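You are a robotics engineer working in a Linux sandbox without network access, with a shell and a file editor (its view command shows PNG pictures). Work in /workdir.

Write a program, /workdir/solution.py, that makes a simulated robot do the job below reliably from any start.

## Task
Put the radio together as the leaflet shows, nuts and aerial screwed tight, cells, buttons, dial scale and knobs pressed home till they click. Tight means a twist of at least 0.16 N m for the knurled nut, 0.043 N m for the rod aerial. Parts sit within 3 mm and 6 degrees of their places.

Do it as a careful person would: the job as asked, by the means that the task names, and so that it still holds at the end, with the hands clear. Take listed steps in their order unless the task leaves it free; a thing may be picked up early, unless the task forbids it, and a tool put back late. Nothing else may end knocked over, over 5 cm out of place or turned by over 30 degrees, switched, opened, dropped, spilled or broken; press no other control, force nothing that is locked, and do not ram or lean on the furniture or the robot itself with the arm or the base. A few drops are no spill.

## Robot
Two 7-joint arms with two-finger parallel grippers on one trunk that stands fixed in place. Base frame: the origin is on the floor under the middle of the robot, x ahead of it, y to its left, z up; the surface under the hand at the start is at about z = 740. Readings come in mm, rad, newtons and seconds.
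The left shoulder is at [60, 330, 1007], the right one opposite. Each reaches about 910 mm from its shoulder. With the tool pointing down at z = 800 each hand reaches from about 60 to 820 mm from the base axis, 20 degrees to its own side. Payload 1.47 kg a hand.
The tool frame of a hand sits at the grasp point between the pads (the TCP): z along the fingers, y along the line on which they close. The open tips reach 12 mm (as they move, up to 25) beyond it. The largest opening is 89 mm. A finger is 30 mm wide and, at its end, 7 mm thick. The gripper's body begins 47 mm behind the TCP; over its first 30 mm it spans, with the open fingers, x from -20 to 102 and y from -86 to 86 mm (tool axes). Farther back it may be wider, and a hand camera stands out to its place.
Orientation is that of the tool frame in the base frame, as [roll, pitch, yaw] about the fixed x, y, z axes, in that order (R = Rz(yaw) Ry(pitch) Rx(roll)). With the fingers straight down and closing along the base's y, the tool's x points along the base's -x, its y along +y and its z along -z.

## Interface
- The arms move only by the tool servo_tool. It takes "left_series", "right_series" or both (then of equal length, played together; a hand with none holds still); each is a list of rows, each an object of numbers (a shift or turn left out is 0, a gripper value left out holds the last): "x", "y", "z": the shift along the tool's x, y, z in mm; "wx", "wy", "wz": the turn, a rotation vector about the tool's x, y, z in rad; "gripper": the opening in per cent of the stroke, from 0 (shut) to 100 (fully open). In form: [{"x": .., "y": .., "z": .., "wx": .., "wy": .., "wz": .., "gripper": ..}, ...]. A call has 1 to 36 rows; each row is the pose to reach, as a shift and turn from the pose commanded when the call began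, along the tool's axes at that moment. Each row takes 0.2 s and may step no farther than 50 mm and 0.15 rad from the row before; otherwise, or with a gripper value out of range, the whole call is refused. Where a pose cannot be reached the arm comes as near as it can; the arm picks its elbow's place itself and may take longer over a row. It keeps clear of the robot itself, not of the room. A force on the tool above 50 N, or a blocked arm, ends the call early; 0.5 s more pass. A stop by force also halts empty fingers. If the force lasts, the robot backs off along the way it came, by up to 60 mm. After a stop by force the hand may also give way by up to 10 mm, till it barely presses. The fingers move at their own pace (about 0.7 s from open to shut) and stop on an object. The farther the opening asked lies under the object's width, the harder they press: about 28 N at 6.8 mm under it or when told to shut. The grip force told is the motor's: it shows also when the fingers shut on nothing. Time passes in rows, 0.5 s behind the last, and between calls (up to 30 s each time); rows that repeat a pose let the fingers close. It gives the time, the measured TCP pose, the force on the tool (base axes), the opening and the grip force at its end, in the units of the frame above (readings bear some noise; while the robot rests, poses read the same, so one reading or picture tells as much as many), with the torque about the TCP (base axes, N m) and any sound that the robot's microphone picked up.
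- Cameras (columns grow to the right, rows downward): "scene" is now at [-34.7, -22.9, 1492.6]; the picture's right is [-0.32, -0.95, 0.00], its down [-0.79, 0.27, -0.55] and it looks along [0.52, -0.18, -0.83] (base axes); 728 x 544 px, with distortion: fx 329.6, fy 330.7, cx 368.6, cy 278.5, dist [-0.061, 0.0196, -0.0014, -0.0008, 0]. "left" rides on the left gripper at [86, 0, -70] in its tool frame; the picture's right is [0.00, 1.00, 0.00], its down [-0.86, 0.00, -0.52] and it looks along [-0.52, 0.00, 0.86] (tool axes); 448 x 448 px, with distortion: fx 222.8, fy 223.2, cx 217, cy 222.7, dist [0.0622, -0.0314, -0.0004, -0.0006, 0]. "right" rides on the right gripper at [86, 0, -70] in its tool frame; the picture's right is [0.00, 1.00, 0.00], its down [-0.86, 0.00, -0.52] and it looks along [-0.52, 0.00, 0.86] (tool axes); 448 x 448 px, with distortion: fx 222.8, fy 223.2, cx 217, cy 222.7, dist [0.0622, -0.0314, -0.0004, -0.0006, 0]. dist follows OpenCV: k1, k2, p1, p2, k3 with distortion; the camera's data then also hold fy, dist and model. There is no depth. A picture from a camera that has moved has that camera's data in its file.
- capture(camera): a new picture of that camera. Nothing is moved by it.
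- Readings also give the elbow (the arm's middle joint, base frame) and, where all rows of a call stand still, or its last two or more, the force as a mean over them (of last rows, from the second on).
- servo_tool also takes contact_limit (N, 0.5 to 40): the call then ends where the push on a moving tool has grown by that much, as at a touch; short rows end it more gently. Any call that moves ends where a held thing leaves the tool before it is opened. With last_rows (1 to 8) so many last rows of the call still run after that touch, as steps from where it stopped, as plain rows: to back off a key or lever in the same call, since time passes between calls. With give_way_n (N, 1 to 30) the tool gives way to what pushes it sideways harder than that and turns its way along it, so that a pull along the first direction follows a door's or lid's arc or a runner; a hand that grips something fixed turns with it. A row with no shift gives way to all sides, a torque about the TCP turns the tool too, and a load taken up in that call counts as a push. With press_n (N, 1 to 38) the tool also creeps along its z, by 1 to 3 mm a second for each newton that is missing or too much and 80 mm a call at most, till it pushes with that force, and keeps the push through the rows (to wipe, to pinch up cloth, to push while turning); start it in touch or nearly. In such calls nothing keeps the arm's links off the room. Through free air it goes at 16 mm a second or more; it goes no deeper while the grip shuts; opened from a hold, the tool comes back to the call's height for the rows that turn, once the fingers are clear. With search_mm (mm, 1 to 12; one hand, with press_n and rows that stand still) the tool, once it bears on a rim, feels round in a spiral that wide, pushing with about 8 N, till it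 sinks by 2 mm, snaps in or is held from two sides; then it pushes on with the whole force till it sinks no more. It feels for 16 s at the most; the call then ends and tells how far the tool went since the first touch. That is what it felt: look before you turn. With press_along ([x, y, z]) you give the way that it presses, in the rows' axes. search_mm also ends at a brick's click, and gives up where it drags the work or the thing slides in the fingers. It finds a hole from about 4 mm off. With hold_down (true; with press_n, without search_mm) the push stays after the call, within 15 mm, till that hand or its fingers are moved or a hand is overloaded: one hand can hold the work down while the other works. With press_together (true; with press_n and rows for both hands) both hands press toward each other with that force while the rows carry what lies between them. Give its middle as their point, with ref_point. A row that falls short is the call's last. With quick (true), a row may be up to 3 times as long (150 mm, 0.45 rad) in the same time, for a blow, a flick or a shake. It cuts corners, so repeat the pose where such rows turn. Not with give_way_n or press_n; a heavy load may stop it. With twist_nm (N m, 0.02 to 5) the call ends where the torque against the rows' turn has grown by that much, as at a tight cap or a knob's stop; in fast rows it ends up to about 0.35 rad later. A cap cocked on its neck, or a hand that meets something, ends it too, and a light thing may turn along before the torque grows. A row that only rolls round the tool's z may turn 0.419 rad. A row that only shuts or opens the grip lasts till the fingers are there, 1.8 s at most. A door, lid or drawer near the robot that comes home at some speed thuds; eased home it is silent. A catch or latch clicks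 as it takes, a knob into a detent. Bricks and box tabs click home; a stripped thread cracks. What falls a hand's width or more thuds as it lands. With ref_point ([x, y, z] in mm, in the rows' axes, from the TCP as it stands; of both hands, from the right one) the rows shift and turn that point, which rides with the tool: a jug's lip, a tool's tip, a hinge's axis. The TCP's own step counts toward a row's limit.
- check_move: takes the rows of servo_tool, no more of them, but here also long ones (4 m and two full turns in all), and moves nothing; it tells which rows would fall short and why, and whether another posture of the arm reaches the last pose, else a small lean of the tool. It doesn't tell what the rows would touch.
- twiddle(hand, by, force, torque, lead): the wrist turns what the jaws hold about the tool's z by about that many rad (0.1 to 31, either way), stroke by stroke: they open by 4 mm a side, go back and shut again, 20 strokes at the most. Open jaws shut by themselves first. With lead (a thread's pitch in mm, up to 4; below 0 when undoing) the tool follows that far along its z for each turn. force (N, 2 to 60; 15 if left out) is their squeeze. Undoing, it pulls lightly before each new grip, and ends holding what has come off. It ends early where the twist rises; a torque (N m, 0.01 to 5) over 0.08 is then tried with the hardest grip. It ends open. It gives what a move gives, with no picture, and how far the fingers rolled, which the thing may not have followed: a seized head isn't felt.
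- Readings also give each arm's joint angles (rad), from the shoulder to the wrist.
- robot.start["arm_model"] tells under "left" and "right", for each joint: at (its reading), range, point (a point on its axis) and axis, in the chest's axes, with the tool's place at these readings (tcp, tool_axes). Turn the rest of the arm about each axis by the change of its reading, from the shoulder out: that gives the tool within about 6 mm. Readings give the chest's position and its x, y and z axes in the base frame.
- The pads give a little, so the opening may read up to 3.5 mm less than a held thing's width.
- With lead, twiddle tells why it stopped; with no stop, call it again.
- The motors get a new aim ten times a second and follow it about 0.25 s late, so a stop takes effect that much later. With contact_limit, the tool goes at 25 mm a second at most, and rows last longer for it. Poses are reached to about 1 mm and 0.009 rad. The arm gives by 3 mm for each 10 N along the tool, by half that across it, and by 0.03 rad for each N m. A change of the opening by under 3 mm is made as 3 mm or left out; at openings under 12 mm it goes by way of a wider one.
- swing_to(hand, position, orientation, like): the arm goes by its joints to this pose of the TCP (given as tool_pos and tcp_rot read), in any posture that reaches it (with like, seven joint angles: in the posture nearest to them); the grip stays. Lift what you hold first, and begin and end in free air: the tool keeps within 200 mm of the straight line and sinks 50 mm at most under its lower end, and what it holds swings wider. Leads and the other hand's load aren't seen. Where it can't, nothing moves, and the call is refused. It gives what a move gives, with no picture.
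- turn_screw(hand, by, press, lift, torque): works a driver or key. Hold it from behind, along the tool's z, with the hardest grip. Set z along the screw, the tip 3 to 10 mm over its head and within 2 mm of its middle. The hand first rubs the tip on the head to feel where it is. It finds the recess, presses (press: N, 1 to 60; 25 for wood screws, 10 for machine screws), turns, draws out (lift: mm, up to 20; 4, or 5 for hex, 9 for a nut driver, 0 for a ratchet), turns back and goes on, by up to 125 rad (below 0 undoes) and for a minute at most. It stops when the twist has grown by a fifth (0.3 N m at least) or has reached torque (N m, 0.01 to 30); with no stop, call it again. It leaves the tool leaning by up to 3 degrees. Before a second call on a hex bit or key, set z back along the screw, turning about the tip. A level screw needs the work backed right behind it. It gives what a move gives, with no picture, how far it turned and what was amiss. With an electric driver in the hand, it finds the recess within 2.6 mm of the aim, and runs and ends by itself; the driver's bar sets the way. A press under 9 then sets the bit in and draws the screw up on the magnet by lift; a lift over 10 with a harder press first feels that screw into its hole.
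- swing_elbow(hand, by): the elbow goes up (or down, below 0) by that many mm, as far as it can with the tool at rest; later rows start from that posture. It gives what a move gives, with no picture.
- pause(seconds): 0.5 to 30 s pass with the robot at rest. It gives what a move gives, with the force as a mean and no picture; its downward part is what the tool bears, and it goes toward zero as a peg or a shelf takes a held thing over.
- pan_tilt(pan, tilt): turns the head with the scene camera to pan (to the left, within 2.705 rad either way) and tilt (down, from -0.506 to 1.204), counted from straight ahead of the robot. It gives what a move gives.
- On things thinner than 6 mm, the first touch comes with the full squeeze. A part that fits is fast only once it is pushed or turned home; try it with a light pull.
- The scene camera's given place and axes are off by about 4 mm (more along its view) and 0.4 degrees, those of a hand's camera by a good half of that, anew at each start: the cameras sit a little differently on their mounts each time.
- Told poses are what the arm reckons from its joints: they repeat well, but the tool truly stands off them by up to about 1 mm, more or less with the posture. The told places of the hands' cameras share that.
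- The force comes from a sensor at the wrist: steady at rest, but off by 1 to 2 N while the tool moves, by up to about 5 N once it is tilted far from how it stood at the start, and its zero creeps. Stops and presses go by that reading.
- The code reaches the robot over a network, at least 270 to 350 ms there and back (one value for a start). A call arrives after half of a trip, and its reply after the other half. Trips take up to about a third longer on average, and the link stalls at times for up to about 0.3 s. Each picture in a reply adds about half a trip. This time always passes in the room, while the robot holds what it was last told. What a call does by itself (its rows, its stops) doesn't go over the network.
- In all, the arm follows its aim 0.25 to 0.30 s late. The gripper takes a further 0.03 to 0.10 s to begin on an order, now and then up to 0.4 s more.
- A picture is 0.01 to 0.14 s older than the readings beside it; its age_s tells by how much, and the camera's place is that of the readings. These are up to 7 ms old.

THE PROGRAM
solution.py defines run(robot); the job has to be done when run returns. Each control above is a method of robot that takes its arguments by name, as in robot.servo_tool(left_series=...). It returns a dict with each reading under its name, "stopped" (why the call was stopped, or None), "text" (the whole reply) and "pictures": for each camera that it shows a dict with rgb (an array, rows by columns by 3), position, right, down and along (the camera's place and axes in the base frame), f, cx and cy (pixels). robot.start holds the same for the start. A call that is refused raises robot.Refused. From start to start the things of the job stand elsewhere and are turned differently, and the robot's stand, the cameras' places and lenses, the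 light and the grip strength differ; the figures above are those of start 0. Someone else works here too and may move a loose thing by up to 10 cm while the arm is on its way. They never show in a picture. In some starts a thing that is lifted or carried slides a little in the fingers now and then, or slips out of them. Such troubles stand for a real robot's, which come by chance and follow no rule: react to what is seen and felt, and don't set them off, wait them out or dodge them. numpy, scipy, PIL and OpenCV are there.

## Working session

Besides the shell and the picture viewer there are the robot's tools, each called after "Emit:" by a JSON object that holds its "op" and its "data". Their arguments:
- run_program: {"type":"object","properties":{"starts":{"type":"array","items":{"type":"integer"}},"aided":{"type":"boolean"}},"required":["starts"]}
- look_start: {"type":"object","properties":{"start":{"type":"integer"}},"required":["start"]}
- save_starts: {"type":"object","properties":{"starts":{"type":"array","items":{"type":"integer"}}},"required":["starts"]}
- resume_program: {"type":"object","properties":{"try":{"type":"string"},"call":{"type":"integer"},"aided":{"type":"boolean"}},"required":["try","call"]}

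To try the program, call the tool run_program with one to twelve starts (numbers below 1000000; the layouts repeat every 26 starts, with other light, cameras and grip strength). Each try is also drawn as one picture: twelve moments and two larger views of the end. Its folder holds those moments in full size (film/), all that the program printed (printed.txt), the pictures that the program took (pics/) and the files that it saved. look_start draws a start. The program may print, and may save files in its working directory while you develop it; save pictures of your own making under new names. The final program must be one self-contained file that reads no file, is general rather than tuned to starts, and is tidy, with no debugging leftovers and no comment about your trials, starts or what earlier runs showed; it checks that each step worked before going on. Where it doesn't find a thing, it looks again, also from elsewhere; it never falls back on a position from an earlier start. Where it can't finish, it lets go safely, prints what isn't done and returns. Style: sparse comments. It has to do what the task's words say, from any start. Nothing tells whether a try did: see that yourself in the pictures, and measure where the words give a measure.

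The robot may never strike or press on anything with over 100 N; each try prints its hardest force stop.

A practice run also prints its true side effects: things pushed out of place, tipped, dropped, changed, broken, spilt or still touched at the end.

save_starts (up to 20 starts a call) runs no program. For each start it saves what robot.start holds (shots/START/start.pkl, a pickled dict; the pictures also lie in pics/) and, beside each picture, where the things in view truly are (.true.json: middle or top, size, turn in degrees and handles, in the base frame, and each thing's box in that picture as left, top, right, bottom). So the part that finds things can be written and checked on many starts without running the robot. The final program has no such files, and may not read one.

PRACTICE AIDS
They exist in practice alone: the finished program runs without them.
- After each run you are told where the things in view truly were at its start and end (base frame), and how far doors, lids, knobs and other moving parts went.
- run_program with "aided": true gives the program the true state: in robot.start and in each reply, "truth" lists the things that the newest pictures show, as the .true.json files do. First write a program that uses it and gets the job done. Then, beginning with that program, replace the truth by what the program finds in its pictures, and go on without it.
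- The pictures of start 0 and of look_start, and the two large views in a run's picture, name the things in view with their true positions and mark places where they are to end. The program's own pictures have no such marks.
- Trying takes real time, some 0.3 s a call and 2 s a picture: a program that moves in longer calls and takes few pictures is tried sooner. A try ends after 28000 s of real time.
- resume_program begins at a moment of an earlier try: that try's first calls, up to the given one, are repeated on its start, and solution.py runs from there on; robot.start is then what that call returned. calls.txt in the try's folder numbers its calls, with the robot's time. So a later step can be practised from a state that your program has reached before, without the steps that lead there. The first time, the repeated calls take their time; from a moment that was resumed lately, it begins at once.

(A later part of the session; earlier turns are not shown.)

```bash
cd /workdir && wc -l src/*.py && cat src/10_base.py src/15_colour.py src/20_shape.py
```

```text
   71 src/10_base.py
   15 src/15_colour.py
  110 src/20_shape.py
  133 src/30_parts.py
  116 src/40_arm.py
  370 src/50_vision.py
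  151 src/60_world.py
  191 src/70_hand.py
  119 src/80_steps.py
  531 src/90_job.py
 1807 total
import collections
import functools
import itertools

import cv2
import numpy as np
from numpy.linalg import inv
from scipy.spatial import ConvexHull
from scipy.spatial.transform import Rotation

# Millimetres and radians throughout; a pose is a 4 x 4 matrix.
X, Y, Z = np.eye(3)
DEG = np.pi / 180


def unit(v):
    return v / np.maximum(np.linalg.norm(v, axis=-1, keepdims=True), 1e-12)


def rot(vector):
    return Rotation.from_rotvec(vector).as_matrix()


def rotvec(R):
    return Rotation.from_matrix(R).as_rotvec()


def pose(p=(0, 0, 0), R=np.eye(3)):
    T = np.eye(4)
    T[:3, :3], T[:3, 3] = R, p
    return T


def turn(axis, degrees):
    return pose(R=rot(axis * degrees * DEG))


def apply(T, points):
    return np.asarray(points, float) @ T[:3, :3].T + T[:3, 3]


def shifted(T, by):
    return pose(by) @ T


def nudged(T, step):
    """T shifted by step[:3] and turned by step[3:] about its own origin, in the outer axes."""
    return pose(T[:3, 3] + step[:3], rot(step[3:]) @ T[:3, :3])


def step_between(A, B):
    return np.r_[B[:3, 3] - A[:3, 3], rotvec(B[:3, :3] @ A[:3, :3].T)]


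def gap(A, B):
    """Distance in mm and angle in degrees between two poses."""
    step = step_between(A, B)
    return np.linalg.norm(step[:3]), np.linalg.norm(step[3:]) / DEG


def align(a, b):
    """The shortest turn that takes direction a to direction b."""
    axis = np.cross(a, b)
    if np.linalg.norm(axis) < 1e-9:
        return np.eye(3) if a @ b > 0 else rot(np.pi * unit(np.cross(a, X if abs(a[0]) < 0.9 else Y)))
    return rot(unit(axis) * np.arctan2(np.linalg.norm(axis), a @ b))


def heading(v):
    return np.arctan2(v[1], v[0]) / DEG

# Colours relative to the table top, as logarithms: brightness, red and blue over green; then their spreads
# in brightness, saturation and hue.
COLOURS = {
    'table': (-0.08, 0, 0, 0.27, 0.035, 0.025), 'wood': (-0.08, 0.3, -0.16, 0.22, 0.05, 0.035), 'paper': (0, 0.13, 0.09, 0.45, 0.07, 0.07),
    'grey': (-0.38, 0.1, 0.15, 0.35, 0.03, 0.03), 'dark': (-1.05, 0.11, 0.13, 0.33, 0.05, 0.06), 'steel': (-0.15, 0.11, 0.11, 0.45, 0.04, 0.05),
    'light': (0.03, 0.1, 0.15, 0.25, 0.03, 0.03), 'iron': (-0.65, 0.09, 0.11, 0.4, 0.05, 0.08), 'red': (-0.47, 1.02, 0.04, 0.3, 0.26, 0.08),
    'yellow': (-0.1, 0.26, -0.81, 0.4, 0.25, 0.05), 'blue': (-0.43, -0.24, 0.6, 0.28, 0.2, 0.06), 'navy': (-0.76, -0.16, 0.67, 0.28, 0.17, 0.08),
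    'brass': (-0.45, 0.29, -0.65, 0.38, 0.14, 0.055), 'copper': (-0.6, 0.64, -0.49, 0.36, 0.2, 0.06), 'cream': (0.22, 0.15, 0.02, 0.2, 0.025, 0.025),
    'ivory': (0.2, 0.16, -0.15, 0.3, 0.06, 0.04), 'maroon': (-1.05, 0.72, -0.02, 0.38, 0.19, 0.07), 'olive': (-0.35, 0.1, -0.05, 0.3, 0.05, 0.04),
    'brown': (-0.47, 0.42, -0.07, 0.2, 0.08, 0.045), 'amber': (-0.65, 0.47, -0.4, 0.33, 0.18, 0.08), 'green': (-0.95, -0.2, -0.3, 0.35, 0.16, 0.18),
    'chrome': (-0.2, 0.15, 0, 0.45, 0.13, 0.07)}
NEUTRAL = np.array([0.1, 0.14])
MATERIALS = [*COLOURS, 'plain', 'rough']



# ---------------------------------------------------------------- shapes

def box(x0, x1, y0, y1, z0, z1):
    return np.array(list(itertools.product((x0, x1), (y0, y1), (z0, z1))), float)


def slab(x, y, z0, z1, at=(0, 0)):
    return box(at[0] - x / 2, at[0] + x / 2, at[1] - y / 2, at[1] + y / 2, z0, z1)


def lathe(*profile, at=(0, 0), sides=32):
    """A convex body of revolution about z from (radius, height) pairs."""
    a = (np.arange(sides) + 0.5) * 2 * np.pi / sides
    return np.concatenate([np.c_[at[0] + r * np.cos(a), at[1] + r * np.sin(a), np.full(sides, z)] for r, z in profile])


def disc(r, z0, z1, at=(0, 0), sides=32):
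    return lathe((r, z0), (r, z1), at=at, sides=sides)


def outline(x, y, r, steps=6):
    corners = ((1, 1), (-1, 1), (-1, -1), (1, -1))
    return np.array([(sx * (x / 2 - r) + r * np.cos(a), sy * (y / 2 - r) + r * np.sin(a))
                     for k, (sx, sy) in enumerate(corners) for a in (k + np.arange(steps + 1) / steps) * np.pi / 2])


def extrude(points, z0, z1):
    return np.concatenate([np.c_[points, np.full(len(points), z)] for z in (z0, z1)])


class Shape:
    """A union of convex solids, each given as (corner points, material), with samples of its edges and faces."""

    def __init__(self, solids, spacing=2.0):
        self.solids = solids
        self.corners = np.concatenate([points for points, _ in solids])
        planes, edges, faces, first = [], [], [], 0
        for points, material in solids:
            hull = ConvexHull(points)
            equations = hull.equations
            planes.append(equations[np.unique(equations.round(4) + 0.0, axis=0, return_index=True)[1]])
            colour = MATERIALS.index(material)
            for i, triangle in enumerate(hull.simplices):
                faces.append((*(triangle + first), *equations[i, :3], colour))
                for k, j in enumerate(hull.neighbors[i]):
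                    if j > i and material != 'rough' and equations[i, :3] @ equations[j, :3] < 0.9999:
                        edges.append((*(np.delete(triangle, k) + first), *equations[i, :3], *equations[j, :3], colour))
            first += len(points)
        self.planes = np.concatenate(planes)
        self.starts = np.cumsum([0] + [len(p) for p in planes[:-1]])
        self._sample_edges(np.reshape(edges, (-1, 9)), spacing)
        self._sample_faces(np.array(faces), spacing)
        self.low, self.high = self.corners.min(0), self.corners.max(0)
        self.middle = (self.low + self.high) / 2
        self.radius = np.linalg.norm(self.corners - self.middle, axis=1).max()

    def _sample_edges(self, edges, spacing):
        ends = edges[:, :2].astype(int)
        length = np.linalg.norm(np.subtract(*self.corners[ends.T]), axis=1)
        count = np.where(length < 0.35, 0, np.maximum(np.round(length / spacing), 1)).astype(int)
        edge = np.repeat(np.arange(len(edges)), count)
        share = (np.arange(len(edge)) - np.repeat(np.cumsum(count) - count, count) + 0.5) / count[edge]
        a, b = self.corners[ends[edge].T]
        at, n1, n2 = a + (b - a) * share[:, None], edges[edge, 2:5], edges[edge, 5:8]
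        crease = (n1 * n2).sum(1) < 0.85
        out = unit(n1 + n2)
        beside = [self.distance(at + 0.12 * unit(n - m * (n * m).sum(1)[:, None]) - 0.03 * m) < 0 for n, m in ((n1, n2), (n2, n1))]
        free = self.distance(at + 0.2 * out) > 0
        keep = (self.distance(at) > -0.02) & ~(crease & free & (beside[0] | beside[1]))
        keep &= free | (self.distance(at + 0.2 * unit(n1 - n2)) > 0.02) | (self.distance(at + 0.2 * unit(n2 - n1)) > 0.02)
        self.edge_ends, self.edge_share = ends[edge][keep], share[keep]
        self.edge, self.along, self.n1, self.n2 = at[keep], unit(b - a)[keep], n1[keep], n2[keep]
        self.crease, self.edge_length = crease[keep], (length / np.maximum(count, 1))[edge][keep]

    def _sample_faces(self, faces, spacing):
        a, b, c = self.corners[faces[:, :3].astype(int).T]
        area = np.cumsum(np.linalg.norm(np.cross(b - a, c - a), axis=1) / 2)
        n = int(area[-1] / spacing ** 2) + 1
        k = np.arange(n) + 0.5
        face = np.searchsorted(area, k / n * area[-1])
        u, v = (k * 0.7548777 % 1)[:, None], (k * 0.5698403 % 1)[:, None]
        u, v = np.where(u + v > 1, 1 - u, u), np.where(u + v > 1, 1 - v, v)
        at, normal = a[face] + u * (b - a)[face] + v * (c - a)[face], faces[face, 3:6]
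        keep = np.flatnonzero(self.distance(at + 0.03 * normal) > 0)
        keep = keep[np.argsort(keep * 0.618034 % 1)]
        self.face, self.normal, self.material = at[keep], normal[keep], faces[face[keep], 6].astype(int)
        self.area = area[-1] * len(keep) / n

    def distance(self, points):
        """A lower bound of each point's distance from the shape; below zero inside it."""
        heights = np.asarray(points, np.float32) @ self.planes[:, :3].T.astype(np.float32) + self.planes[:, 3].astype(np.float32)
        return np.maximum.reduceat(heights, self.starts, axis=1).min(1)

    def hides(self, points, eye):
        """Which points are hidden from the eye by this shape."""
        normals, offsets = self.planes[:, :3].T.astype(np.float32), self.planes[:, 3].astype(np.float32) + 0.12
        here = points.astype(np.float32) @ normals + offsets
        slope = eye.astype(np.float32) @ normals + offsets - here
        t = -here / np.where(np.abs(slope) < 1e-6, 1e-6, slope)
        enter = np.maximum.reduceat(np.where(slope <= -1e-6, t, 0), self.starts, axis=1)
        leave = np.minimum.reduceat(np.where(slope > -1e-6, t, 1), self.starts, axis=1)
        return (np.maximum(enter, 0) < np.minimum(leave, 1)).any(1)

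    def edges_seen(self, eye):
        to_eye = unit(eye - self.edge)
        f1, f2 = (to_eye * self.n1).sum(1), (to_eye * self.n2).sum(1)
        seen = np.flatnonzero((f1 * f2 < 0) | self.crease & (np.maximum(f1, f2) > 0))
        return seen[~self.hides(self.edge[seen], eye)]
```

```bash
cd /workdir && cat src/30_parts.py src/40_arm.py
```

```text
# ---------------------------------------------------------------- the kit
# A part's frame has x along its length, y toward the radio's back and z up as it rests on the table.

TABLE, TABLE_SIZE = 740.0, np.array([803, 1287])
SIDES = (-1, 1)
CELL_XS, STUD_XS, STEM_XS = (-53, 0, 53), (-75, 75), (-54, -28, -2)


def moved(T, solids):
    return [(apply(T, points), material) for points, material in solids]


def frame(x, y, wall, z0, z1, at):
    return [slab(wall, y, z0, z1, (at[0] + s * (x - wall) / 2, at[1])) for s in SIDES] + \
           [slab(x - 2 * wall, wall, z0, z1, (at[0], at[1] + s * (y - wall) / 2)) for s in SIDES]


def chassis_solids():
    grey = [np.r_[extrude(outline(169, 83, 6), 6, 9.5), extrude(outline(166, 80, 4.5), 9.5, 11)], *frame(28, 17, 1.6, 11, 15, (-42, 1))]
    marks = []
    for s in SIDES:
        grey += [slab(2.3, 16, 11, 36.5, (s * 79.5, 25)), slab(2.2, 16, 11, 51.6, (s * 26.5, 25))]
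        grey += [slab(2.2, 2.6, 51.6, 63.5, (s * 26.5, 25 + t * 6.7)) for t in SIDES]
        for x, y, reach, depth, slot, top in ((-38, -34, 32, 9.7, 3.3, 42), (40, -28, 31, 8.3, 2.1, 37.5), (38, -3, 25, 8.3, 2.1, 37.5)):
            grey += [slab(6, (depth - slot) / 2, 11, top, (x + s * (reach - 3), y + t * (depth + slot) / 4)) for t in SIDES]
            grey.append(slab(2.5, slot, 11, top, (x + s * (reach - 1.25), y)))
    for x in CELL_XS:
        grey += [slab(6.7, 1.8, 11, 23.5, (x + s * 17.5, 25 + t * 14.2)) for s in SIDES for t in SIDES]
        marks += frame(34.4, 13.8, 1.9, 11, 11.15, (x - 0.8, 24.9))
    return [(extrude(outline(178, 92, 10), 0, 6), 'grey'), *((solid, 'grey') for solid in grey), *((mark, 'plain') for mark in marks),
            *((lathe((2.9, 11), (2.9, 111.5), (1.9, 113), at=(x, 0), sides=16), 'steel') for x in STUD_XS)]


def cabinet_solids():
    outer, inner = outline(178, 92, 10), outline(170.6, 84.6, 6.3)
    return [*((extrude(np.array([outer[k - 1], outer[k], inner[k], inner[k - 1]]), 0, 88), 'maroon') for k in range(len(outer))),
            (box(-76, 76, -46.3, -46, 7.5, 80.5), 'olive')]


def panel_solids():
    solids = [(extrude(outline(178, 92, 10), 5.2, 9.2), 'cream'), (slab(160, 74, 0, 5.2), 'rough'), (slab(73.3, 23.3, 9.2, 20, (0, -28)), 'dark'),
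              (disc(6.6, 9.2, 10, (44, 29)), 'steel'), (lathe((2, 9.2), (2, 17.5), (1, 19), at=(44, 29), sides=16), 'steel')]
    for x, colour in zip(STEM_XS, ('red', 'yellow', 'blue')):
        solids += [(slab(20, 16, 9.2, 9.35, (x, 29)), colour), (lathe((2.2, 9.2), (2.2, 15), (1.2, 16.5), at=(x, 29), sides=16), 'dark')]
    for s in SIDES:
        solids += [(disc(3.2, 9.2, 9.35, (s * 75, 0), 16), 'plain'), (disc(5.6, 9.2, 9.8, (s * 60, -28)), 'steel'),
                   (lathe((3, 9.2), (3, 18.5), (2, 20), at=(s * 60, -28), sides=16), 'steel')]
    return solids


def handle_solids():
    solids = [(slab(73.3, 15.8, 31.7, 36.7), 'brown')]
    for s in SIDES:
        solids += [(slab(38, 16.2, 0, 4, (s * 67, 0)), 'steel'), (disc(3.25, 4, 4.15, (s * 75, 0), 16), 'plain'),
                   (np.array([(s * x, y, z) for x, z in ((48, 0), (50, 4), (35.2, 32), (32.7, 32)) for y in (-8.1, 8.1)]), 'steel')]
    return solids


def board_solids(width, height, parts_top, colour):
    return [(slab(width, 1.6, 0, height), colour), (box(6 - width / 2, width / 2 - 6, -9, -0.8, 15, parts_top), 'rough')]


def tray_solids():
    rough = [slab(18, 4, 8, 13, (x, y)) for x in (-102, -19, 64) for y in (8, 35.5)] + [slab(22, 3, 8, 11, (-93, y)) for y in (-27, -47)]
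    rough += [slab(8, 11, 8, 40, (x, 85)) for x in (-130, -72)] + [slab(48, 10, 8, 22, (-14, 87)), slab(60, 10, 8, 22, (62, 87))]
    return [(slab(289, 235, 0.5, 8), 'wood'), *((solid, 'rough') for solid in rough)]


def button_solids(colour):
    return [(lathe((7.85, 0), (7.85, 12), (7.3, 12.6)), colour)]


LYING = turn(Y, 90)
SOLIDS = {
    'chassis': chassis_solids(), 'cabinet': cabinet_solids(), 'panel': panel_solids(), 'handle': handle_solids(), 'tray': tray_solids(),
    'leaflet': moved(turn(X, -29), [(box(-210, 210, 0, 1.5, 1, 300), 'paper')]),
    'transformer': [(slab(23.8, 12.6, 0, 21.8), 'iron'), (slab(13.6, 13.1, 5.8, 16), 'yellow')],
    'speaker': [(disc(12.95, 12.6, 20.35), 'dark'), (slab(57.8, 57.8, 0, 2.65), 'steel'), (lathe((21.9, 2.65), (12.8, 12.6)), 'steel'), (disc(26.7, -0.15, 0), 'dark')],
    'amplifier': board_solids(44, 70, 50, 'amber'), 'tuner': board_solids(56, 60, 40, 'green'),
    'cell': moved(LYING, [(disc(12.35, -24.7, 9.7), 'navy'), (disc(12.5, 9.7, 22.7), 'red'), (disc(3.6, 22.7, 24.7, sides=16), 'steel')]),
    'rod': moved(LYING, [(disc(6.15, -23.35, 23.35, sides=24), 'copper'), (disc(5, -50, 50, sides=24), 'dark')]),
    'nut': [(disc(5.3, 0, 3.8, sides=16), 'brass'), (disc(10.87, 3.8, 13), 'brass'), (disc(3.1, 13, 13.15, sides=16), 'plain')],
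    'red button': button_solids('red'), 'yellow button': button_solids('yellow'), 'blue button': button_solids('blue'),
    'dial scale': [(slab(68, 18.1, 0, 3.5), 'ivory'), (slab(68, 1.7, 3.5, 3.65), 'plain'), (box(6.5, 8, -8.9, 8.9, 3.5, 3.8), 'red')],
    'volume knob': [(lathe((10.72, 0), (10.72, 14), (9.35, 15.9)), 'dark')],
    'tuning knob': [(lathe((13.72, 0), (13.72, 14.1), (12.2, 16)), 'light')],
    'aerial': [(lathe((4.2, 101.4), (4.2, 106.6), (3.2, 108.6), sides=16), 'dark'),
               *((disc(r, z0, z1, sides=16), 'chrome') for r, z0, z1 in ((6.7, 0, 10.2), (4.5, 10.2, 95.3), (3.1, 95.3, 101.4)))]}
SOLIDS['radio'] = [(slab(178, 92, 0, 112), 'rough'), (slab(156, 16, 112, 135), 'rough')]
SOLIDS['case'] = [*moved(pose(6 * Z), SOLIDS['cabinet']), SOLIDS['chassis'][0], *SOLIDS['chassis'][-2:]]

COVERS = {'tray': SOLIDS['tray'][-4:], 'leaflet': moved(turn(X, -29), [(box(x, x + 45, 0, 1, z, z + 40), 'paper') for x in range(-225, 225, 45) for z in range(-12, 300, 40)])}
HOMES = {'amplifier': pose((-14, 87, 8)), 'tuner': pose((62, 87, 8)), 'aerial': pose((122, 88, 8)), 'dial scale': pose((14, -36, 16))}
BOARDS = ('amplifier', 'tuner')
FLAT = ('chassis', 'tray', 'leaflet')
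CAPS = ('red button', 'yellow button', 'blue button', 'volume knob', 'tuning knob')
ROUND, ROLLERS, TWO_WAY = (*CAPS, 'nut', 'aerial'), ('cell', 'rod'), ('chassis', 'cabinet', 'dial scale')
HEADINGS = dict.fromkeys(('tray', 'leaflet', *BOARDS), (-135, -45))
DECKS = {'tray': 8, 'chassis': 11, 'panel': 9.2}
# A patch that is red, unlike its twin half a turn away: its points, the way it faces and the redness that parts the two.
TELLS = {'cabinet': (np.array([(x, 46, z) for x in range(-63, 64, 14) for z in range(20, 71, 10)]), Y, 0.26),
         'dial scale': (np.array([(7.25, y, 3.8) for y in np.linspace(-7, 7, 60)]), Z, 0.38)}
# The ways in which a part can lie on the table, each as its direction that then points up.
UPS = {'transformer': (Z, X, -X, Y, -Y), 'speaker': (Z, -Z, np.array([0, 0.74, -0.67])), 'amplifier': (Y, -Y), 'tuner': (Y, -Y),
       'cell': (Z, X), 'rod': (Z,), 'cabinet': (Z, Y, -Y), 'panel': (Z,), 'handle': (Z, Y, -Y, -Z), 'dial scale': (Z, -Z), 'aerial': (X, -X),
       **dict.fromkeys((*CAPS, 'nut'), (Z, X, -X, -Z))}


@functools.lru_cache(None)
def shape_of(kind):
    size = np.ptp(np.concatenate([points for points, _ in SOLIDS[kind]]), axis=0).max()
    return Shape(SOLIDS[kind], max(1.2, size / 60))


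def fingertip(opening):
    """How far the fingers reach beyond the tool's point."""
    return np.sqrt(55 ** 2 - (opening / 2 - 9) ** 2) - 30.04


@functools.lru_cache(None)
def fingers(opening):
    pad, tip, knuckle = opening / 2, fingertip(opening), 50 + 0.41 * opening
    profiles = ((15.2, ((pad, tip), (pad + 7, tip), (pad + 7, tip - 12), (pad, tip - 12))),
                (15.6, ((pad, tip - 11), (pad + 12, tip - 11), (pad + 14, tip - 44), (pad, tip - 44))),
                (12, ((pad, tip - 42), (pad + 14, tip - 42), (pad + 26, tip - 52), (knuckle, -47), (knuckle, -77), (20, -77), (min(pad, 20), -47))))
    return Shape([(np.array([(x, s * y, z) for y, z in profile for x in (-half, half)]), 'rough') for s in SIDES for half, profile in profiles], 3.0)


WRIST = Shape([(solid, 'rough') for solid in (
    np.r_[box(-20, 29, -52, 52, -47, -77), box(-21, 38, -53, 53, -77, -100)], slab(76, 106, -145, -90), disc(45, -260, -145, sides=16), box(-58, -33, -18, 18, -120, -80),
    np.array([(x, y, z) for x, z in ((102, -77), (84, -62), (72, -72), (38, -115), (38, -128), (92, -90)) for y in (-20, 20)]))], 7.0)


# ---------------------------------------------------------------- arms

DOWN = np.diag([1.0, -1, -1])
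MOUNT = pose((86, 0, -70), np.array([[0, -0.8558, -0.5173], [1, 0, 0], [0, -0.5173, 0.8558]]))
STROKE = 88.8
ROW_KEYS = ('x', 'y', 'z', 'wx', 'wy', 'wz')


class Trouble(Exception):
    """A step did not work out and has to be looked at again."""


class Refusal(Trouble):
    pass


def tool_pose(p, azimuth=0, pitch=0):
    """Fingers down, the camera toward the azimuth, and the fingers pitched that way."""
    return pose(p) @ turn(Z, azimuth) @ turn(Y, -pitch) @ pose(R=DOWN)


def between(A, B, step=10.0, angle=0.1):
    """The poses of a straight move, without the first."""
    move = step_between(A, B)
    n = max(1, int(np.ceil(max(np.linalg.norm(move[:3]) / step, np.linalg.norm(move[3:]) / angle))))
    return [nudged(A, move * (i + 1) / n) for i in range(n)]


class Arm:
    def __init__(self, robot, side):
        self.robot, self.side = robot, side
        start = robot.start
        model, chest = start['arm_model'][side], pose(start['chest position'], np.transpose(start['chest axes']))
        self.axes, self.points = unit(np.array(model['axis']) @ chest[:3, :3].T), apply(chest, model['point'])
        self.at, self.limits = np.array(model['at']), np.transpose(model['range'])
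        self.tool_at = chest @ pose(model['tcp'], rot(rotvec(np.transpose(model['tool_axes']))))
        self.shoulder = self.points[0]
        self.mount, self.cast, self.eyes = np.eye(4), None, []
        self.read(start)
        self.aim = self.tool

    def read(self, reply):
        self.joints = np.array(reply[self.side + '_joint angles'])
        self.tool = pose(reply[self.side + '_tool_pos'], Rotation.from_euler('xyz', reply[self.side + '_tcp_rot']).as_matrix())
        self.force, self.width = np.array(reply[self.side + '_force']), reply[self.side + '_gripper_width']
        self.squeeze = reply[self.side + '_grasp_force']
        return reply

    def forward(self, joints):
        """Tool poses, joint axes and points on them, for rows of joint angles."""
        R, p, axes, points = np.tile(np.eye(3), (len(joints), 1, 1)), np.zeros((len(joints), 3)), [], []
        for axis, point, angle in zip(self.axes, self.points, (joints - self.at).T):
            axes.append(R @ axis)
            points.append(R @ point + p)
            R = R @ rot(angle[:, None] * axis)
            p = points[-1] - R @ point
        moved = np.tile(np.eye(4), (len(joints), 1, 1))
        moved[:, :3, :3], moved[:, :3, 3] = R, p
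        return moved @ self.tool_at, np.stack(axes, 1), np.stack(points, 1)

    def solve(self, targets, near=None):
        """Elbow-up joint angles for tool poses, and how strained each posture is (inf: out of reach)."""
        targets = np.reshape(targets, (-1, 4, 4))
        rest, pull = np.array([0, 0.3, 0, 1.8, 0, 1.0, 0]), np.array([0.05, 0.3, 1, 0.3, 1, 0.3, 0.1]) ** 2
        low, high = self.limits[0] + 0.3, self.limits[1] - 0.3
        low[3], low[5] = 0.65, -0.8
        q = np.tile(rest if near is None else near, (len(targets), 1))
        if near is None:
            wrist = targets[:, :3, 3] - 247 * targets[:, :3, 2] - self.shoulder
            q[:, 0] = np.arctan2(wrist[:, 1], wrist[:, 0]) * np.sign(self.axes[0, 2])
            tool, axes, _ = self.forward(q)
            a, b = tool[:, :3, 0], targets[:, :3, 0] + targets[:, :3, 2] * (targets[:, 2, 0] / (1 - targets[:, 2, 2] + 1e-6))[:, None]
            q[:, 6] = np.arctan2((np.cross(a, b) * axes[:, 6]).sum(1), (a * b).sum(1))
        for _ in range(30):
            tool, axes, points = self.forward(q)
            miss = np.c_[targets[:, :3, 3] - tool[:, :3, 3], 200 * rotvec(targets[:, :3, :3] @ tool[:, :3, :3].transpose(0, 2, 1))]
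            Jt = np.concatenate([np.cross(axes, tool[:, None, :3, 3] - points), 200 * axes], 2)
            over = q - np.clip(q, low, high)
            stiffness = pull + 100 * (over != 0) + 2 + 0.3 * (miss ** 2).sum(1, keepdims=True)
            H = Jt @ Jt.transpose(0, 2, 1) + stiffness[:, None] * np.eye(7)
            step = np.linalg.solve(H, Jt @ miss[..., None] - (pull * (q - rest) + 100 * over)[..., None])[..., 0]
            q = q + step / np.maximum(np.abs(step).max(1, keepdims=True) / 0.35, 1)
        strain = (pull * (q - rest) ** 2).sum(1) + 30 * (over ** 2).sum(1)
        wrist = targets[:, :3, 3] - 247 * targets[:, :3, 2]
        apart = (np.linalg.norm(wrist[:, :2] - self.shoulder[:2] * (1, -1), axis=1) > 240) & (wrist[:, 0] > 120)
        return q, np.where(apart & (np.linalg.norm(miss, axis=1) < 1.5) & (np.abs(over).max(1) < 0.17), strain, np.inf)

    def call(self, name, **arguments):
        """A call after which the commanded pose is only known from the reading."""
        try:
            reply = self.read(getattr(self.robot, name)(**arguments))
        except self.robot.Refused as refusal:
            raise Refusal(f'the {self.side} arm refused to move: {refusal}')
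        self.aim = self.tool
        return reply

    def servo(self, poses, opening=None, **options):
        """Plays tool poses as rows and returns the last reply."""
        for first in range(0, len(poses), 36):
            chunk, back = poses[first:first + 36], inv(self.aim)
            rows = [dict(zip(ROW_KEYS, step_between(np.eye(4), back @ T).tolist())) for T in chunk]
            if opening is not None:
                rows[0]['gripper'] = float(np.clip(100 * opening / STROKE, 0, 100))
            reply = self.call('servo_tool', **{self.side + '_series': rows}, **options)
            if reply['stopped']:
                break
            if 'press_n' not in options and gap(self.tool, chunk[-1])[0] < 2.5:
                self.aim = chunk[-1]
        return reply

    def swing(self, target, like):
        reply = self.call('swing_to', hand=self.side, position=target[:3, 3].tolist(), like=like.tolist(),
                          orientation=Rotation.from_matrix(target[:3, :3]).as_euler('xyz').tolist())
        if gap(self.tool, target)[0] < 2.5:
            self.aim = target
        return reply
```

```bash
cd /workdir && cat src/50_vision.py
```

```text
# ---------------------------------------------------------------- seeing

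RANDOM = np.random.default_rng(0)
OPPONENTS = np.float32([[0.4, 1, 0], [0.45, -1, -1], [0.15, 0, 1]])


class Thing:
    def __init__(self, kind, T=None, shape=None):
        self.kind, self.shape, self.pose = kind, shape or shape_of(kind), T
        self.mounted, self.quality = False, 0.0

    @property
    def middle(self):
        return apply(self.pose, self.shape.middle)


def lowest(thing):
    return apply(thing.pose, thing.shape.corners)[:, 2].min()


def racked(thing):
    return thing.kind in BOARDS and thing.pose[2, 2] > 0.95


def upside_down(thing):
    return thing.pose @ pose(thing.shape.high[2] * Z) @ turn(X, 180)


def likelihood(colours, material):
    """Density of log colours under a material, which shade darkens and highlights wash out."""
    mean, spread = np.array(COLOURS[material][:3], np.float32), np.array(COLOURS[material][3:], np.float32)
    hue = mean[1:] - NEUTRAL
    along = unit(hue) if np.linalg.norm(hue) > 0.1 else np.array([1, 0])
    axes = np.array([[1, 0, 0], [0, *along], [0, -along[1], along[0]]]).T / spread
    distance = np.square((colours - mean) @ axes.astype(np.float32)) @ np.ones(3, np.float32)
    return (1 + distance / 8) ** -5.5 / (15 * spread.prod())


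class View:
    """A hand camera's picture, with its edges, its colours and the pixels that are spoken for."""

    def __init__(self, arm, picture):
        self.arm, self.rgb, self.opening = arm, picture['rgb'], round(max(arm.width, 0))
        self.told = pose(picture['position'], rot(rotvec(np.transpose([picture[k] for k in ('right', 'down', 'along')]))))
        arm.eyes.append(apply(inv(arm.tool), picture['position']))
        self.tool = self.told @ inv(pose(np.mean(arm.eyes, 0), MOUNT[:3, :3]))
        self.focal, self.centre = np.float32([picture['f'], picture['fy']]), np.float32([picture['cx'], picture['cy']])
        self.lens = [float(k) for k in picture['dist'][:4]]
        smooth = cv2.GaussianBlur(self.rgb.astype(np.float32), (0, 0), 0.6)
        root = np.sqrt(smooth / 255 + 0.02)
        self.gx, self.gy = cv2.Scharr(root, -1, 1, 0) / 32, cv2.Scharr(root, -1, 0, 1) / 32
        self.fingers = np.zeros(self.rgb.shape[:2], np.uint8)
        self.fingers[384:] = 1
        self.draw(self.fingers, fingers(self.opening).solids, self.tool)
        self.fingers = cv2.dilate(self.fingers, np.ones((7, 7)))
        self.maps = {}
        self.cover([])
        self.colours = np.log((smooth / self.table_colour(smooth) + 0.06) / 1.06) @ OPPONENTS
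        self.background = {m: likelihood(self.colours, m) for m in ('table', 'wood')}

    @property
    def pose(self):
        return self.told @ self.arm.mount

    def table_colour(self, image):
        """The table's colour here: the cast is the camera's own, the exposure changes from picture to picture."""
        colours = np.log(image[:256:4, ::4].reshape(-1, 3) + 1) @ OPPONENTS
        if self.arm.cast is None:
            self.arm.cast = np.median(colours[colours[:, 1] + 0.5 * colours[:, 2] < -0.04], axis=0)
        green = colours[(np.abs(colours - self.arm.cast) < (0.6, 0.05, 0.05)).all(1)]
        brightness = np.percentile(green[:, 0], 60) if len(green) > 200 else self.arm.cast[0]
        return np.exp(np.float32([brightness, *self.arm.cast[1:]]) @ np.linalg.inv(OPPONENTS))

    def pixels(self, local):
        x, y = (local[..., k] / np.maximum(local[..., 2], 5) for k in (0, 1))
        k1, k2, p1, p2 = self.lens
        r2 = np.minimum(x * x + y * y, 2.2)
        scale = 1 + r2 * (k1 + k2 * r2) + 2 * (p1 * y + p2 * x)
        return np.stack([x * scale + p2 * r2, y * scale + p1 * r2], -1) * self.focal + self.centre

    def project(self, points):
        return self.pixels(apply(inv(self.pose), points))

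    def rays(self, pixels):
        flat = (pixels - self.centre) / self.focal
        for _ in range(3):
            flat = flat + (pixels - self.pixels(np.c_[flat, np.ones(len(flat))] * 100)) / self.focal
        return np.c_[flat, np.ones(len(flat))] @ self.pose[:3, :3].T

    def table_points(self, pixels):
        rays, eye = self.rays(pixels), self.pose[:3, 3]
        return eye + rays * (TABLE - eye[2]) / np.minimum(rays[:, 2:], -0.01)

    def draw(self, image, solids, T):
        to_camera = inv(self.pose) @ T
        for points, _ in solids:
            local = apply(to_camera, points)
            if local[:, 2].max() > 20:
                cv2.fillConvexPoly(image, cv2.convexHull(np.round(self.pixels(local)).astype(np.int32)), 1)

    def cover(self, things, afresh=True):
        """Leaves the fingers, the room and known things out of searches."""
        if afresh:
            height, width = self.fingers.shape
            room = self.arm.world.from_edge(self.table_points(np.mgrid[2:height:4, 2:width:4].reshape(2, -1).T[:, ::-1])) < 16
            self.taken = self.fingers | cv2.resize(room.reshape(height // 4, -1).astype(np.uint8), (width, height))
        mask = np.zeros_like(self.taken)
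        for thing in things:
            if self.shows(thing.middle, thing.shape.radius):
                self.draw(mask, COVERS.get(thing.kind, thing.shape.solids), thing.pose)
        self.taken |= cv2.dilate(mask, np.ones((5, 5)))

    def shows(self, point, radius=0):
        x, y, z = apply(inv(self.pose), point)
        return max(abs(x), abs(y)) < z + 1.4 * radius

    def evidence(self, material):
        """For each pixel, how much more it looks like the material than like what things lie on."""
        if material not in self.maps:
            behind = sum(density for m, density in self.background.items() if m != material)
            ratio = np.log((likelihood(self.colours, material) + 0.03) / (0.3 * behind + 0.12))
            self.maps[material] = np.clip(ratio, -2, 2).astype(np.float32)
        return self.maps[material]

    def blobs(self, material, radius):
        """The free pixels of a material, without areas of it that are far too large for a part of that radius."""
        mask = (self.evidence(material) > 0.7) & (self.taken == 0)
        size = int(4.5 * radius * self.focal[0] / (self.pose[2, 3] - TABLE))
        return np.argwhere(mask & (cv2.blur(mask.astype(np.float32), (size, size)) < 0.3 + radius / 200))[:, ::-1]

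    def lookup(self, image, pixels):
        """Values at pixels, and which of those are free; 0 elsewhere."""
        size = np.array(self.taken.shape[::-1])
        index = np.clip(pixels + 0.5, 0, size - 1).astype(np.int32)
        column, row = index[..., 0], index[..., 1]
        free = (column > 0) & (row > 0) & (column < size[0] - 1) & (self.taken[row, column] == 0)
        return image[row, column] * free, free

    def score(self, shape, poses, samples):
        """Colour evidence summed over what a shape would cover in each pose, and the pixels that it would cover."""
        to_camera = (inv(self.pose) @ poses).astype(np.float32)
        R, p = to_camera[:, :3, :3].transpose(0, 2, 1), to_camera[:, None, :3, 3]
        local, normal = shape.face[:samples].astype(np.float32) @ R + p, shape.normal[:samples].astype(np.float32) @ R
        area = np.maximum(-np.einsum('ijk,ijk->ij', local, normal), 0) / np.maximum(local[..., 2], 20) ** 3
        area *= self.focal.prod() * shape.area / area.shape[1]
        pixels, total, seen = self.pixels(local), 0, 0
        for k in np.unique(shape.material[:samples]):
            if MATERIALS[k] in COLOURS:
                chosen = shape.material[:samples] == k
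                values, free = self.lookup(self.evidence(MATERIALS[k]), pixels[:, chosen])
                total, seen = total + (values * area[:, chosen]).sum(1), seen + (free * area[:, chosen]).sum(1)
        return np.array([total, seen])

    def visible_edges(self, shape, T, others):
        """Indices of the edge samples that nothing hides."""
        eye = self.pose[:3, 3]
        index = shape.edges_seen(apply(inv(T), eye))
        pixels = self.project(apply(T, shape.edge[index]))
        index = index[(pixels > 3).all(1) & (pixels < (self.rgb.shape[1] - 4, 384)).all(1)]
        sight = apply(T, shape.middle) - eye
        for other, U in [(fingers(self.opening), self.tool)] + [(thing.shape, thing.pose) for thing in others]:
            offset = apply(U, other.middle) - eye
            aside = offset - sight * np.clip(offset @ sight / (sight @ sight), 0, 1)
            if len(index) and np.linalg.norm(aside) < other.radius + shape.radius:
                index = index[~other.hides(apply(inv(U) @ T, shape.edge[index]), apply(inv(U), eye))]
        return index

    def match(self, camera, points, along, window):
        """Normals of projected edge samples, how far along them the picture's edges lie, their strength and length."""
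        local = apply(inv(camera), points)
        at = self.pixels(local)
        tangent = (self.pixels(local + 0.01 * along @ camera[:3, :3]) - at) * 100
        normal, steps = unit(tangent)[:, ::-1] * (1, -1), np.arange(-window - 0.5, window + 0.6, 0.5)
        line = (at[:, None] + steps[:, None] * normal[:, None]).astype(np.float32)
        gx, gy = (cv2.remap(g, line, None, cv2.INTER_CUBIC) for g in (self.gx, self.gy))
        nx, ny = normal.T[:, :, None, None].astype(np.float32)
        across, lengthwise = np.linalg.norm(gx * nx + gy * ny, axis=2), np.linalg.norm(gx * ny - gy * nx, axis=2)
        inner = across[:, 1:-1]
        peaks = (inner >= across[:, :-2]) & (inner > across[:, 2:]) & (inner > 1.5 * lengthwise[:, 1:-1])
        merit = peaks * np.sqrt(inner) * np.exp(-1.1 * (steps[1:-1] / window) ** 2)
        best = merit.argmax(1) + 1
        a, b, c = (across[np.arange(len(best)), best + k] for k in (-1, 0, 1))
        offset = steps[best] + 0.25 * (a - c) / np.minimum(a - 2 * b + c, -1e-9)
        pull = np.c_[normal * self.focal, -(normal * (at - self.centre)).sum(1)] / local[:, 2:] @ camera[:3, :3].T
        return pull, offset, (merit.max(1) > 0) * b * b / (b * b + 0.018 ** 2), np.minimum(np.linalg.norm(tangent, axis=1), 4)


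def fit(things, views, others=(), windows=(3, 2, 1.5, 1.2), freedom=(5, 5, 5, 0.3, 0.3, 0.3), calibrate=False, sway=0.3, axes=np.eye(3)):
    """Moves the things so that their edges lie on the pictures' edges, and returns the share of each one's that does.

    The cameras may sway a little from their told places; with calibrate, their common mount is corrected too."""
    arm, first = views[0].arm, 6 * len(things) + 6
    spread = np.r_[np.tile(freedom, len(things)), np.repeat((4, 0.006) if calibrate else (1e-4, 1e-7), 3),
                   np.tile(np.repeat((sway, sway / 300), 3), len(views))]
    total, edges = np.zeros(len(spread)), {}
    for count, window in enumerate(windows):
        H, g, rows = np.diag(spread ** -2.0), -total / spread ** 2, []
        for (t, thing), (v, view) in itertools.product(enumerate(things), enumerate(views)):
            shape, T = thing.shape, thing.pose
            if count % 2 == 0:
                hiding = [other for other in (*things, *others) if other is not thing]
                edges[t, v] = view.visible_edges(shape, T, hiding) if view.shows(thing.middle, shape.radius) else []
            index = edges[t, v]
            if len(index):
                camera, points = nudged(view.pose, total[first + 6 * v:][:6]), apply(T, shape.edge[index])
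                pull, offset, strength, length = view.match(camera, points, shape.along[index] @ T[:3, :3].T * shape.edge_length[index, None], window)
                swing, R = np.cross(points - camera[:3, 3], pull), camera[:3, :3]
                J = np.c_[pull @ axes, np.cross(points - thing.middle, pull) @ axes, -pull @ R, -swing @ R, -pull, -swing]
                rows.append((t, np.r_[6 * t:6 * t + 6, first - 6:first, first + 6 * v:first + 6 * v + 6], J, offset, strength * length, length))
        step = np.zeros(len(spread))
        for _ in range(4):
            A, b = H.copy(), g.copy()
            for _, columns, J, offset, weight, _ in rows:
                weighted = J.T * (weight / (1 + ((offset - J @ step[columns]) / (0.3 * window)) ** 2))
                A[np.ix_(columns, columns)] += weighted @ J
                b[columns] += weighted @ offset
            step = np.linalg.solve(A, b)
        total += step
        for t, thing in enumerate(things):
            thing.pose = nudged(thing.pose @ pose(thing.shape.middle), (step[6 * t:6 * t + 6].reshape(2, 3) @ axes.T).ravel()) @ pose(-thing.shape.middle)
        arm.mount = arm.mount @ nudged(np.eye(4), step[first - 6:first])
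    found, whole = np.zeros(len(things)), np.full(len(things), 10.0)
    for t, columns, J, offset, weight, length in rows:
        found[t] += weight @ np.exp(-0.5 * ((offset - J @ step[columns]) / 0.6) ** 2)
        whole[t] += length.sum()
    return found / whole


def scatter(poses, shape, spread):
    """Random variations of poses, turned about the shape's middle."""
    steps = RANDOM.normal(size=(len(poses), 6)) * spread
    varied = poses.copy()
    varied[:, :3, :3] = rot(steps[:, 3:]) @ poses[:, :3, :3]
    varied[:, :3, 3] += steps[:, :3] + (poses[:, :3, :3] - varied[:, :3, :3]) @ shape.middle
    return varied


def climb(shape, poses, views, spread, rounds=7, crowd=40, samples=200):
    """Moves each pose to where the pictures' colours suit the shape best."""
    for k in range(rounds):
        tried = scatter(np.repeat(poses, crowd, 0), shape, np.asarray(spread) * 0.72 ** k)
        tried[::crowd] = poses
        merit = sum(view.score(shape, tried, samples)[0] for view in views).reshape(-1, crowd)
        best = tried.reshape(-1, crowd, 4, 4)[np.arange(len(poses))[:, None], np.argsort(-merit, axis=1)[:, :4]]
        poses = best.mean(1)
        poses[:, :3, :3] = rot(rotvec(poses[:, :3, :3]))
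        poses[:, :3, 3] += (best[..., :3, :3].mean(1) - poses[:, :3, :3]) @ shape.middle
    return poses


def colour_fit(thing, views):
    """Mean colour evidence over a thing, and the number of pixels that it rests on."""
    total, seen = sum(view.score(thing.shape, thing.pose[None], 600)[:, 0] for view in views)
    return total / (seen + 15), seen


def spill(thing, views):
    """The share of a thing's surroundings that has its main colours too, as it would have inside something larger."""
    alike, whole = 0, 10
    materials = [MATERIALS[k] for k in np.flatnonzero(np.bincount(thing.shape.material) > 0.2 * len(thing.shape.material))]
    for view in views:
        if view.shows(thing.middle, thing.shape.radius):
            mask = np.zeros_like(view.taken)
            view.draw(mask, thing.shape.solids, thing.pose)
            ring = (cv2.dilate(mask, np.ones((11, 11))) > cv2.dilate(mask, np.ones((5, 5)))) & (view.taken == 0)
            alike += np.any([view.evidence(m)[ring] > 1 for m in materials if m in COLOURS], axis=0).sum()
            whole += ring.sum()
    return alike / whole


def judge(thing, views, edges):
    """How well the pictures bear out a thing's pose, from 0 to about 0.8."""
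    colour, seen = colour_fit(thing, views)
    return edges * np.clip(colour + 1, 0, 2.2) / 2.2 * seen / (seen + 40) * np.clip(1.1 - 1.5 * spill(thing, views), 0, 1)


def redness(kind, T, views):
    """Above 0 where the pictures show a part's red patch where this pose has it, below 0 where they show that it isn't there."""
    points, normal, limit = TELLS[kind]
    points, votes = apply(T, points), 0
    for view in views:
        squareness = unit(view.pose[:3, 3] - points.mean(0)) @ T[:3, :3] @ normal
        if squareness > 0.18 and view.shows(points.mean(0), 50):
            red, free = view.lookup(view.colours[..., 1], view.project(points))
            votes += min(2 * squareness, 1) * np.mean(free * np.clip(red - limit, -0.3, 0.3))
    return votes


def facing(thing, views):
    """Above 0 where the pictures show a two-way part the right way round, below 0 where they show it reversed."""
    return redness(thing.kind, thing.pose, views) - redness(thing.kind, thing.pose @ turn(Z, 180), views)


def bore_down(thing, views):
    """Above 0 where the pictures show a bore in a cap's foot or none in its top, below 0 where it is the other way round."""
    votes = 0
    for view, (sign, z) in itertools.product(views, ((1, 0), (-1, thing.shape.high[2]))):
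        squareness = -sign * unit(view.pose[:3, 3] - apply(thing.pose, Z * z)) @ thing.pose[:3, 2]
        if squareness > 0.35 and view.shows(thing.middle):
            core, rim = (view.lookup(view.colours[..., 0], view.project(apply(thing.pose, lathe((r, z)))))[0] for r in (1, 5.5))
            votes += sign * squareness * np.clip(np.percentile(rim, 30) - core.mean() - 0.15, -0.15, 0.15)
    return votes


def settle(thing, views, others, tilt=0.0):
    """Fits and judges a thing that may lean by about so much, or lies flat on the ground."""
    freedom = (5, 5, 4, tilt, tilt, 0.2) if tilt else (5, 5, 0.1 if thing.shape.radius > 80 else 1, 1e-3, 1e-3, 0.2)
    if racked(thing):
        freedom = (5, 5, 0.1, 0.03, 1e-3, 0.2)
    windows = (10, 8, 6, 5, 4, 3, 2, 1.2) if thing.shape.radius > 150 else (6, 5, 4, 3, 2, 1.2) if thing.shape.radius > 35 else (4, 3, 2, 1.2)
    thing.quality = judge(thing, views, fit([thing], views, others, windows, freedom, axes=levelled(thing.pose)[:3, :3])[0])
    return thing


def resting_poses(kind, views, world, inside, count, lean):
    """Random poses that put the part on the ground under pixels of its colour: upright, or with a lean lying any way."""
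    shape, material = shape_of(kind), SOLIDS[kind][0][1]
    faces = shape.face[shape.material == MATERIALS.index(material)]
    pixels = [view.blobs(material, shape.radius) for view in views]
    pixels = [p[RANDOM.integers(len(p), size=min(10 * len(p), 9000))] if len(p) else p for p in pixels]
    rays = np.concatenate([view.rays(p) for view, p in zip(views, pixels)])
    eyes = np.concatenate([np.tile(view.pose[:3, 3], (len(p), 1)) for view, p in zip(views, pixels)])
    n = len(rays)
    if not n:
        return np.zeros((0, 4, 4))
    rests = np.array([align(up, Z) for up in (UPS[kind][0], *UPS[kind])] if lean else [np.eye(3)])
    leaning = RANDOM.normal(size=(n, 3)) * (lean, lean, 0) * (RANDOM.random((n, 1)) < 0.5)
    headings = RANDOM.uniform(*(HEADINGS.get(kind, (-180, 180)) if not lean else (-180, 180)), (n, 1))
    R = rot(leaning) @ rot(headings * DEG * Z) @ rests[RANDOM.integers(len(rests), size=n)]
    spot = np.einsum('nij,nj->ni', R, faces[RANDOM.integers(len(faces), size=n)])
    height = spot[:, 2] - (R[:, 2] @ shape.corners[::len(shape.corners) // 150 + 1].T).min(1)
    level = RANDOM.choice(world.levels(kind), n)
    at = eyes + rays * ((height + level - eyes[:, 2]) / np.minimum(rays[:, 2], -0.05))[:, None]
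    agreed = sum(view.lookup(view.evidence(material), view.project(at))[0] for view in views)
    poses = np.tile(np.eye(4), (n, 1, 1))
    poses[:, :3, :3], poses[:, :3, 3] = R, at - spot
    return RANDOM.permutation(poses[inside(at - spot) & (agreed > 0.7) & (np.abs(world.ground(at, kind) - level) < 4)])[:count]


def search(kind, views, world, inside, others, hints=(), count=1500, keep=6, lean=0.0):
    """Candidates for a part with their qualities, best first."""
    shape = shape_of(kind)
    poses = resting_poses(kind, views, world, inside, count, lean)
    size, upright = shape.radius, not lean and (shape.radius > 95 or kind in BOARDS)
    chosen = list(hints)
    if len(poses):
        merit = sum(view.score(shape, poses, 60)[0] for view in views)
        middles = poses[:, :3, :3] @ shape.middle + poses[:, :3, 3]
        while len(chosen) < keep + len(hints) and merit.max() > 0:
            best = merit.argmax()
            chosen.append(poses[best])
            near = np.linalg.norm(middles - middles[best], axis=1) < size
            merit[near] *= 0.6
            merit[near & (np.einsum('nij,ij->n', poses[:, :3, :3], poses[best, :3, :3]) > 2.7)] = 0
    if not chosen:
        return []
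    tilt = 0 if upright else lean / 2
    poses = climb(shape, np.array(chosen), [v for v in views if any(v.shows(T[:3, 3], size) for T in chosen)],
                  (size / 6, size / 6, 8 * tilt, tilt, tilt, 0.25), *((11, 30, 500) if upright else (7, 40, 200)))
    found = []
    for T in [*hints, *poses]:
        thing = Thing(kind, T)
        if colour_fit(thing, views)[0] > -0.5 and not any(np.abs(apply(T, shape.corners) - apply(U.pose, shape.corners)).max() < 1.5 for U in found):
            settle(thing, views, others, 0 if upright else tilt + 0.05)
            sunk = world.ground(apply(thing.pose, shape.corners), kind, thing.middle[2]) - apply(thing.pose, shape.corners)[:, 2]
            thing.quality *= np.clip(1.1 - sunk.max() / 20, 0, 1) * (sunk.max() > -22)
            found.append(thing)
    return sorted(found, key=lambda thing: -thing.quality)
```

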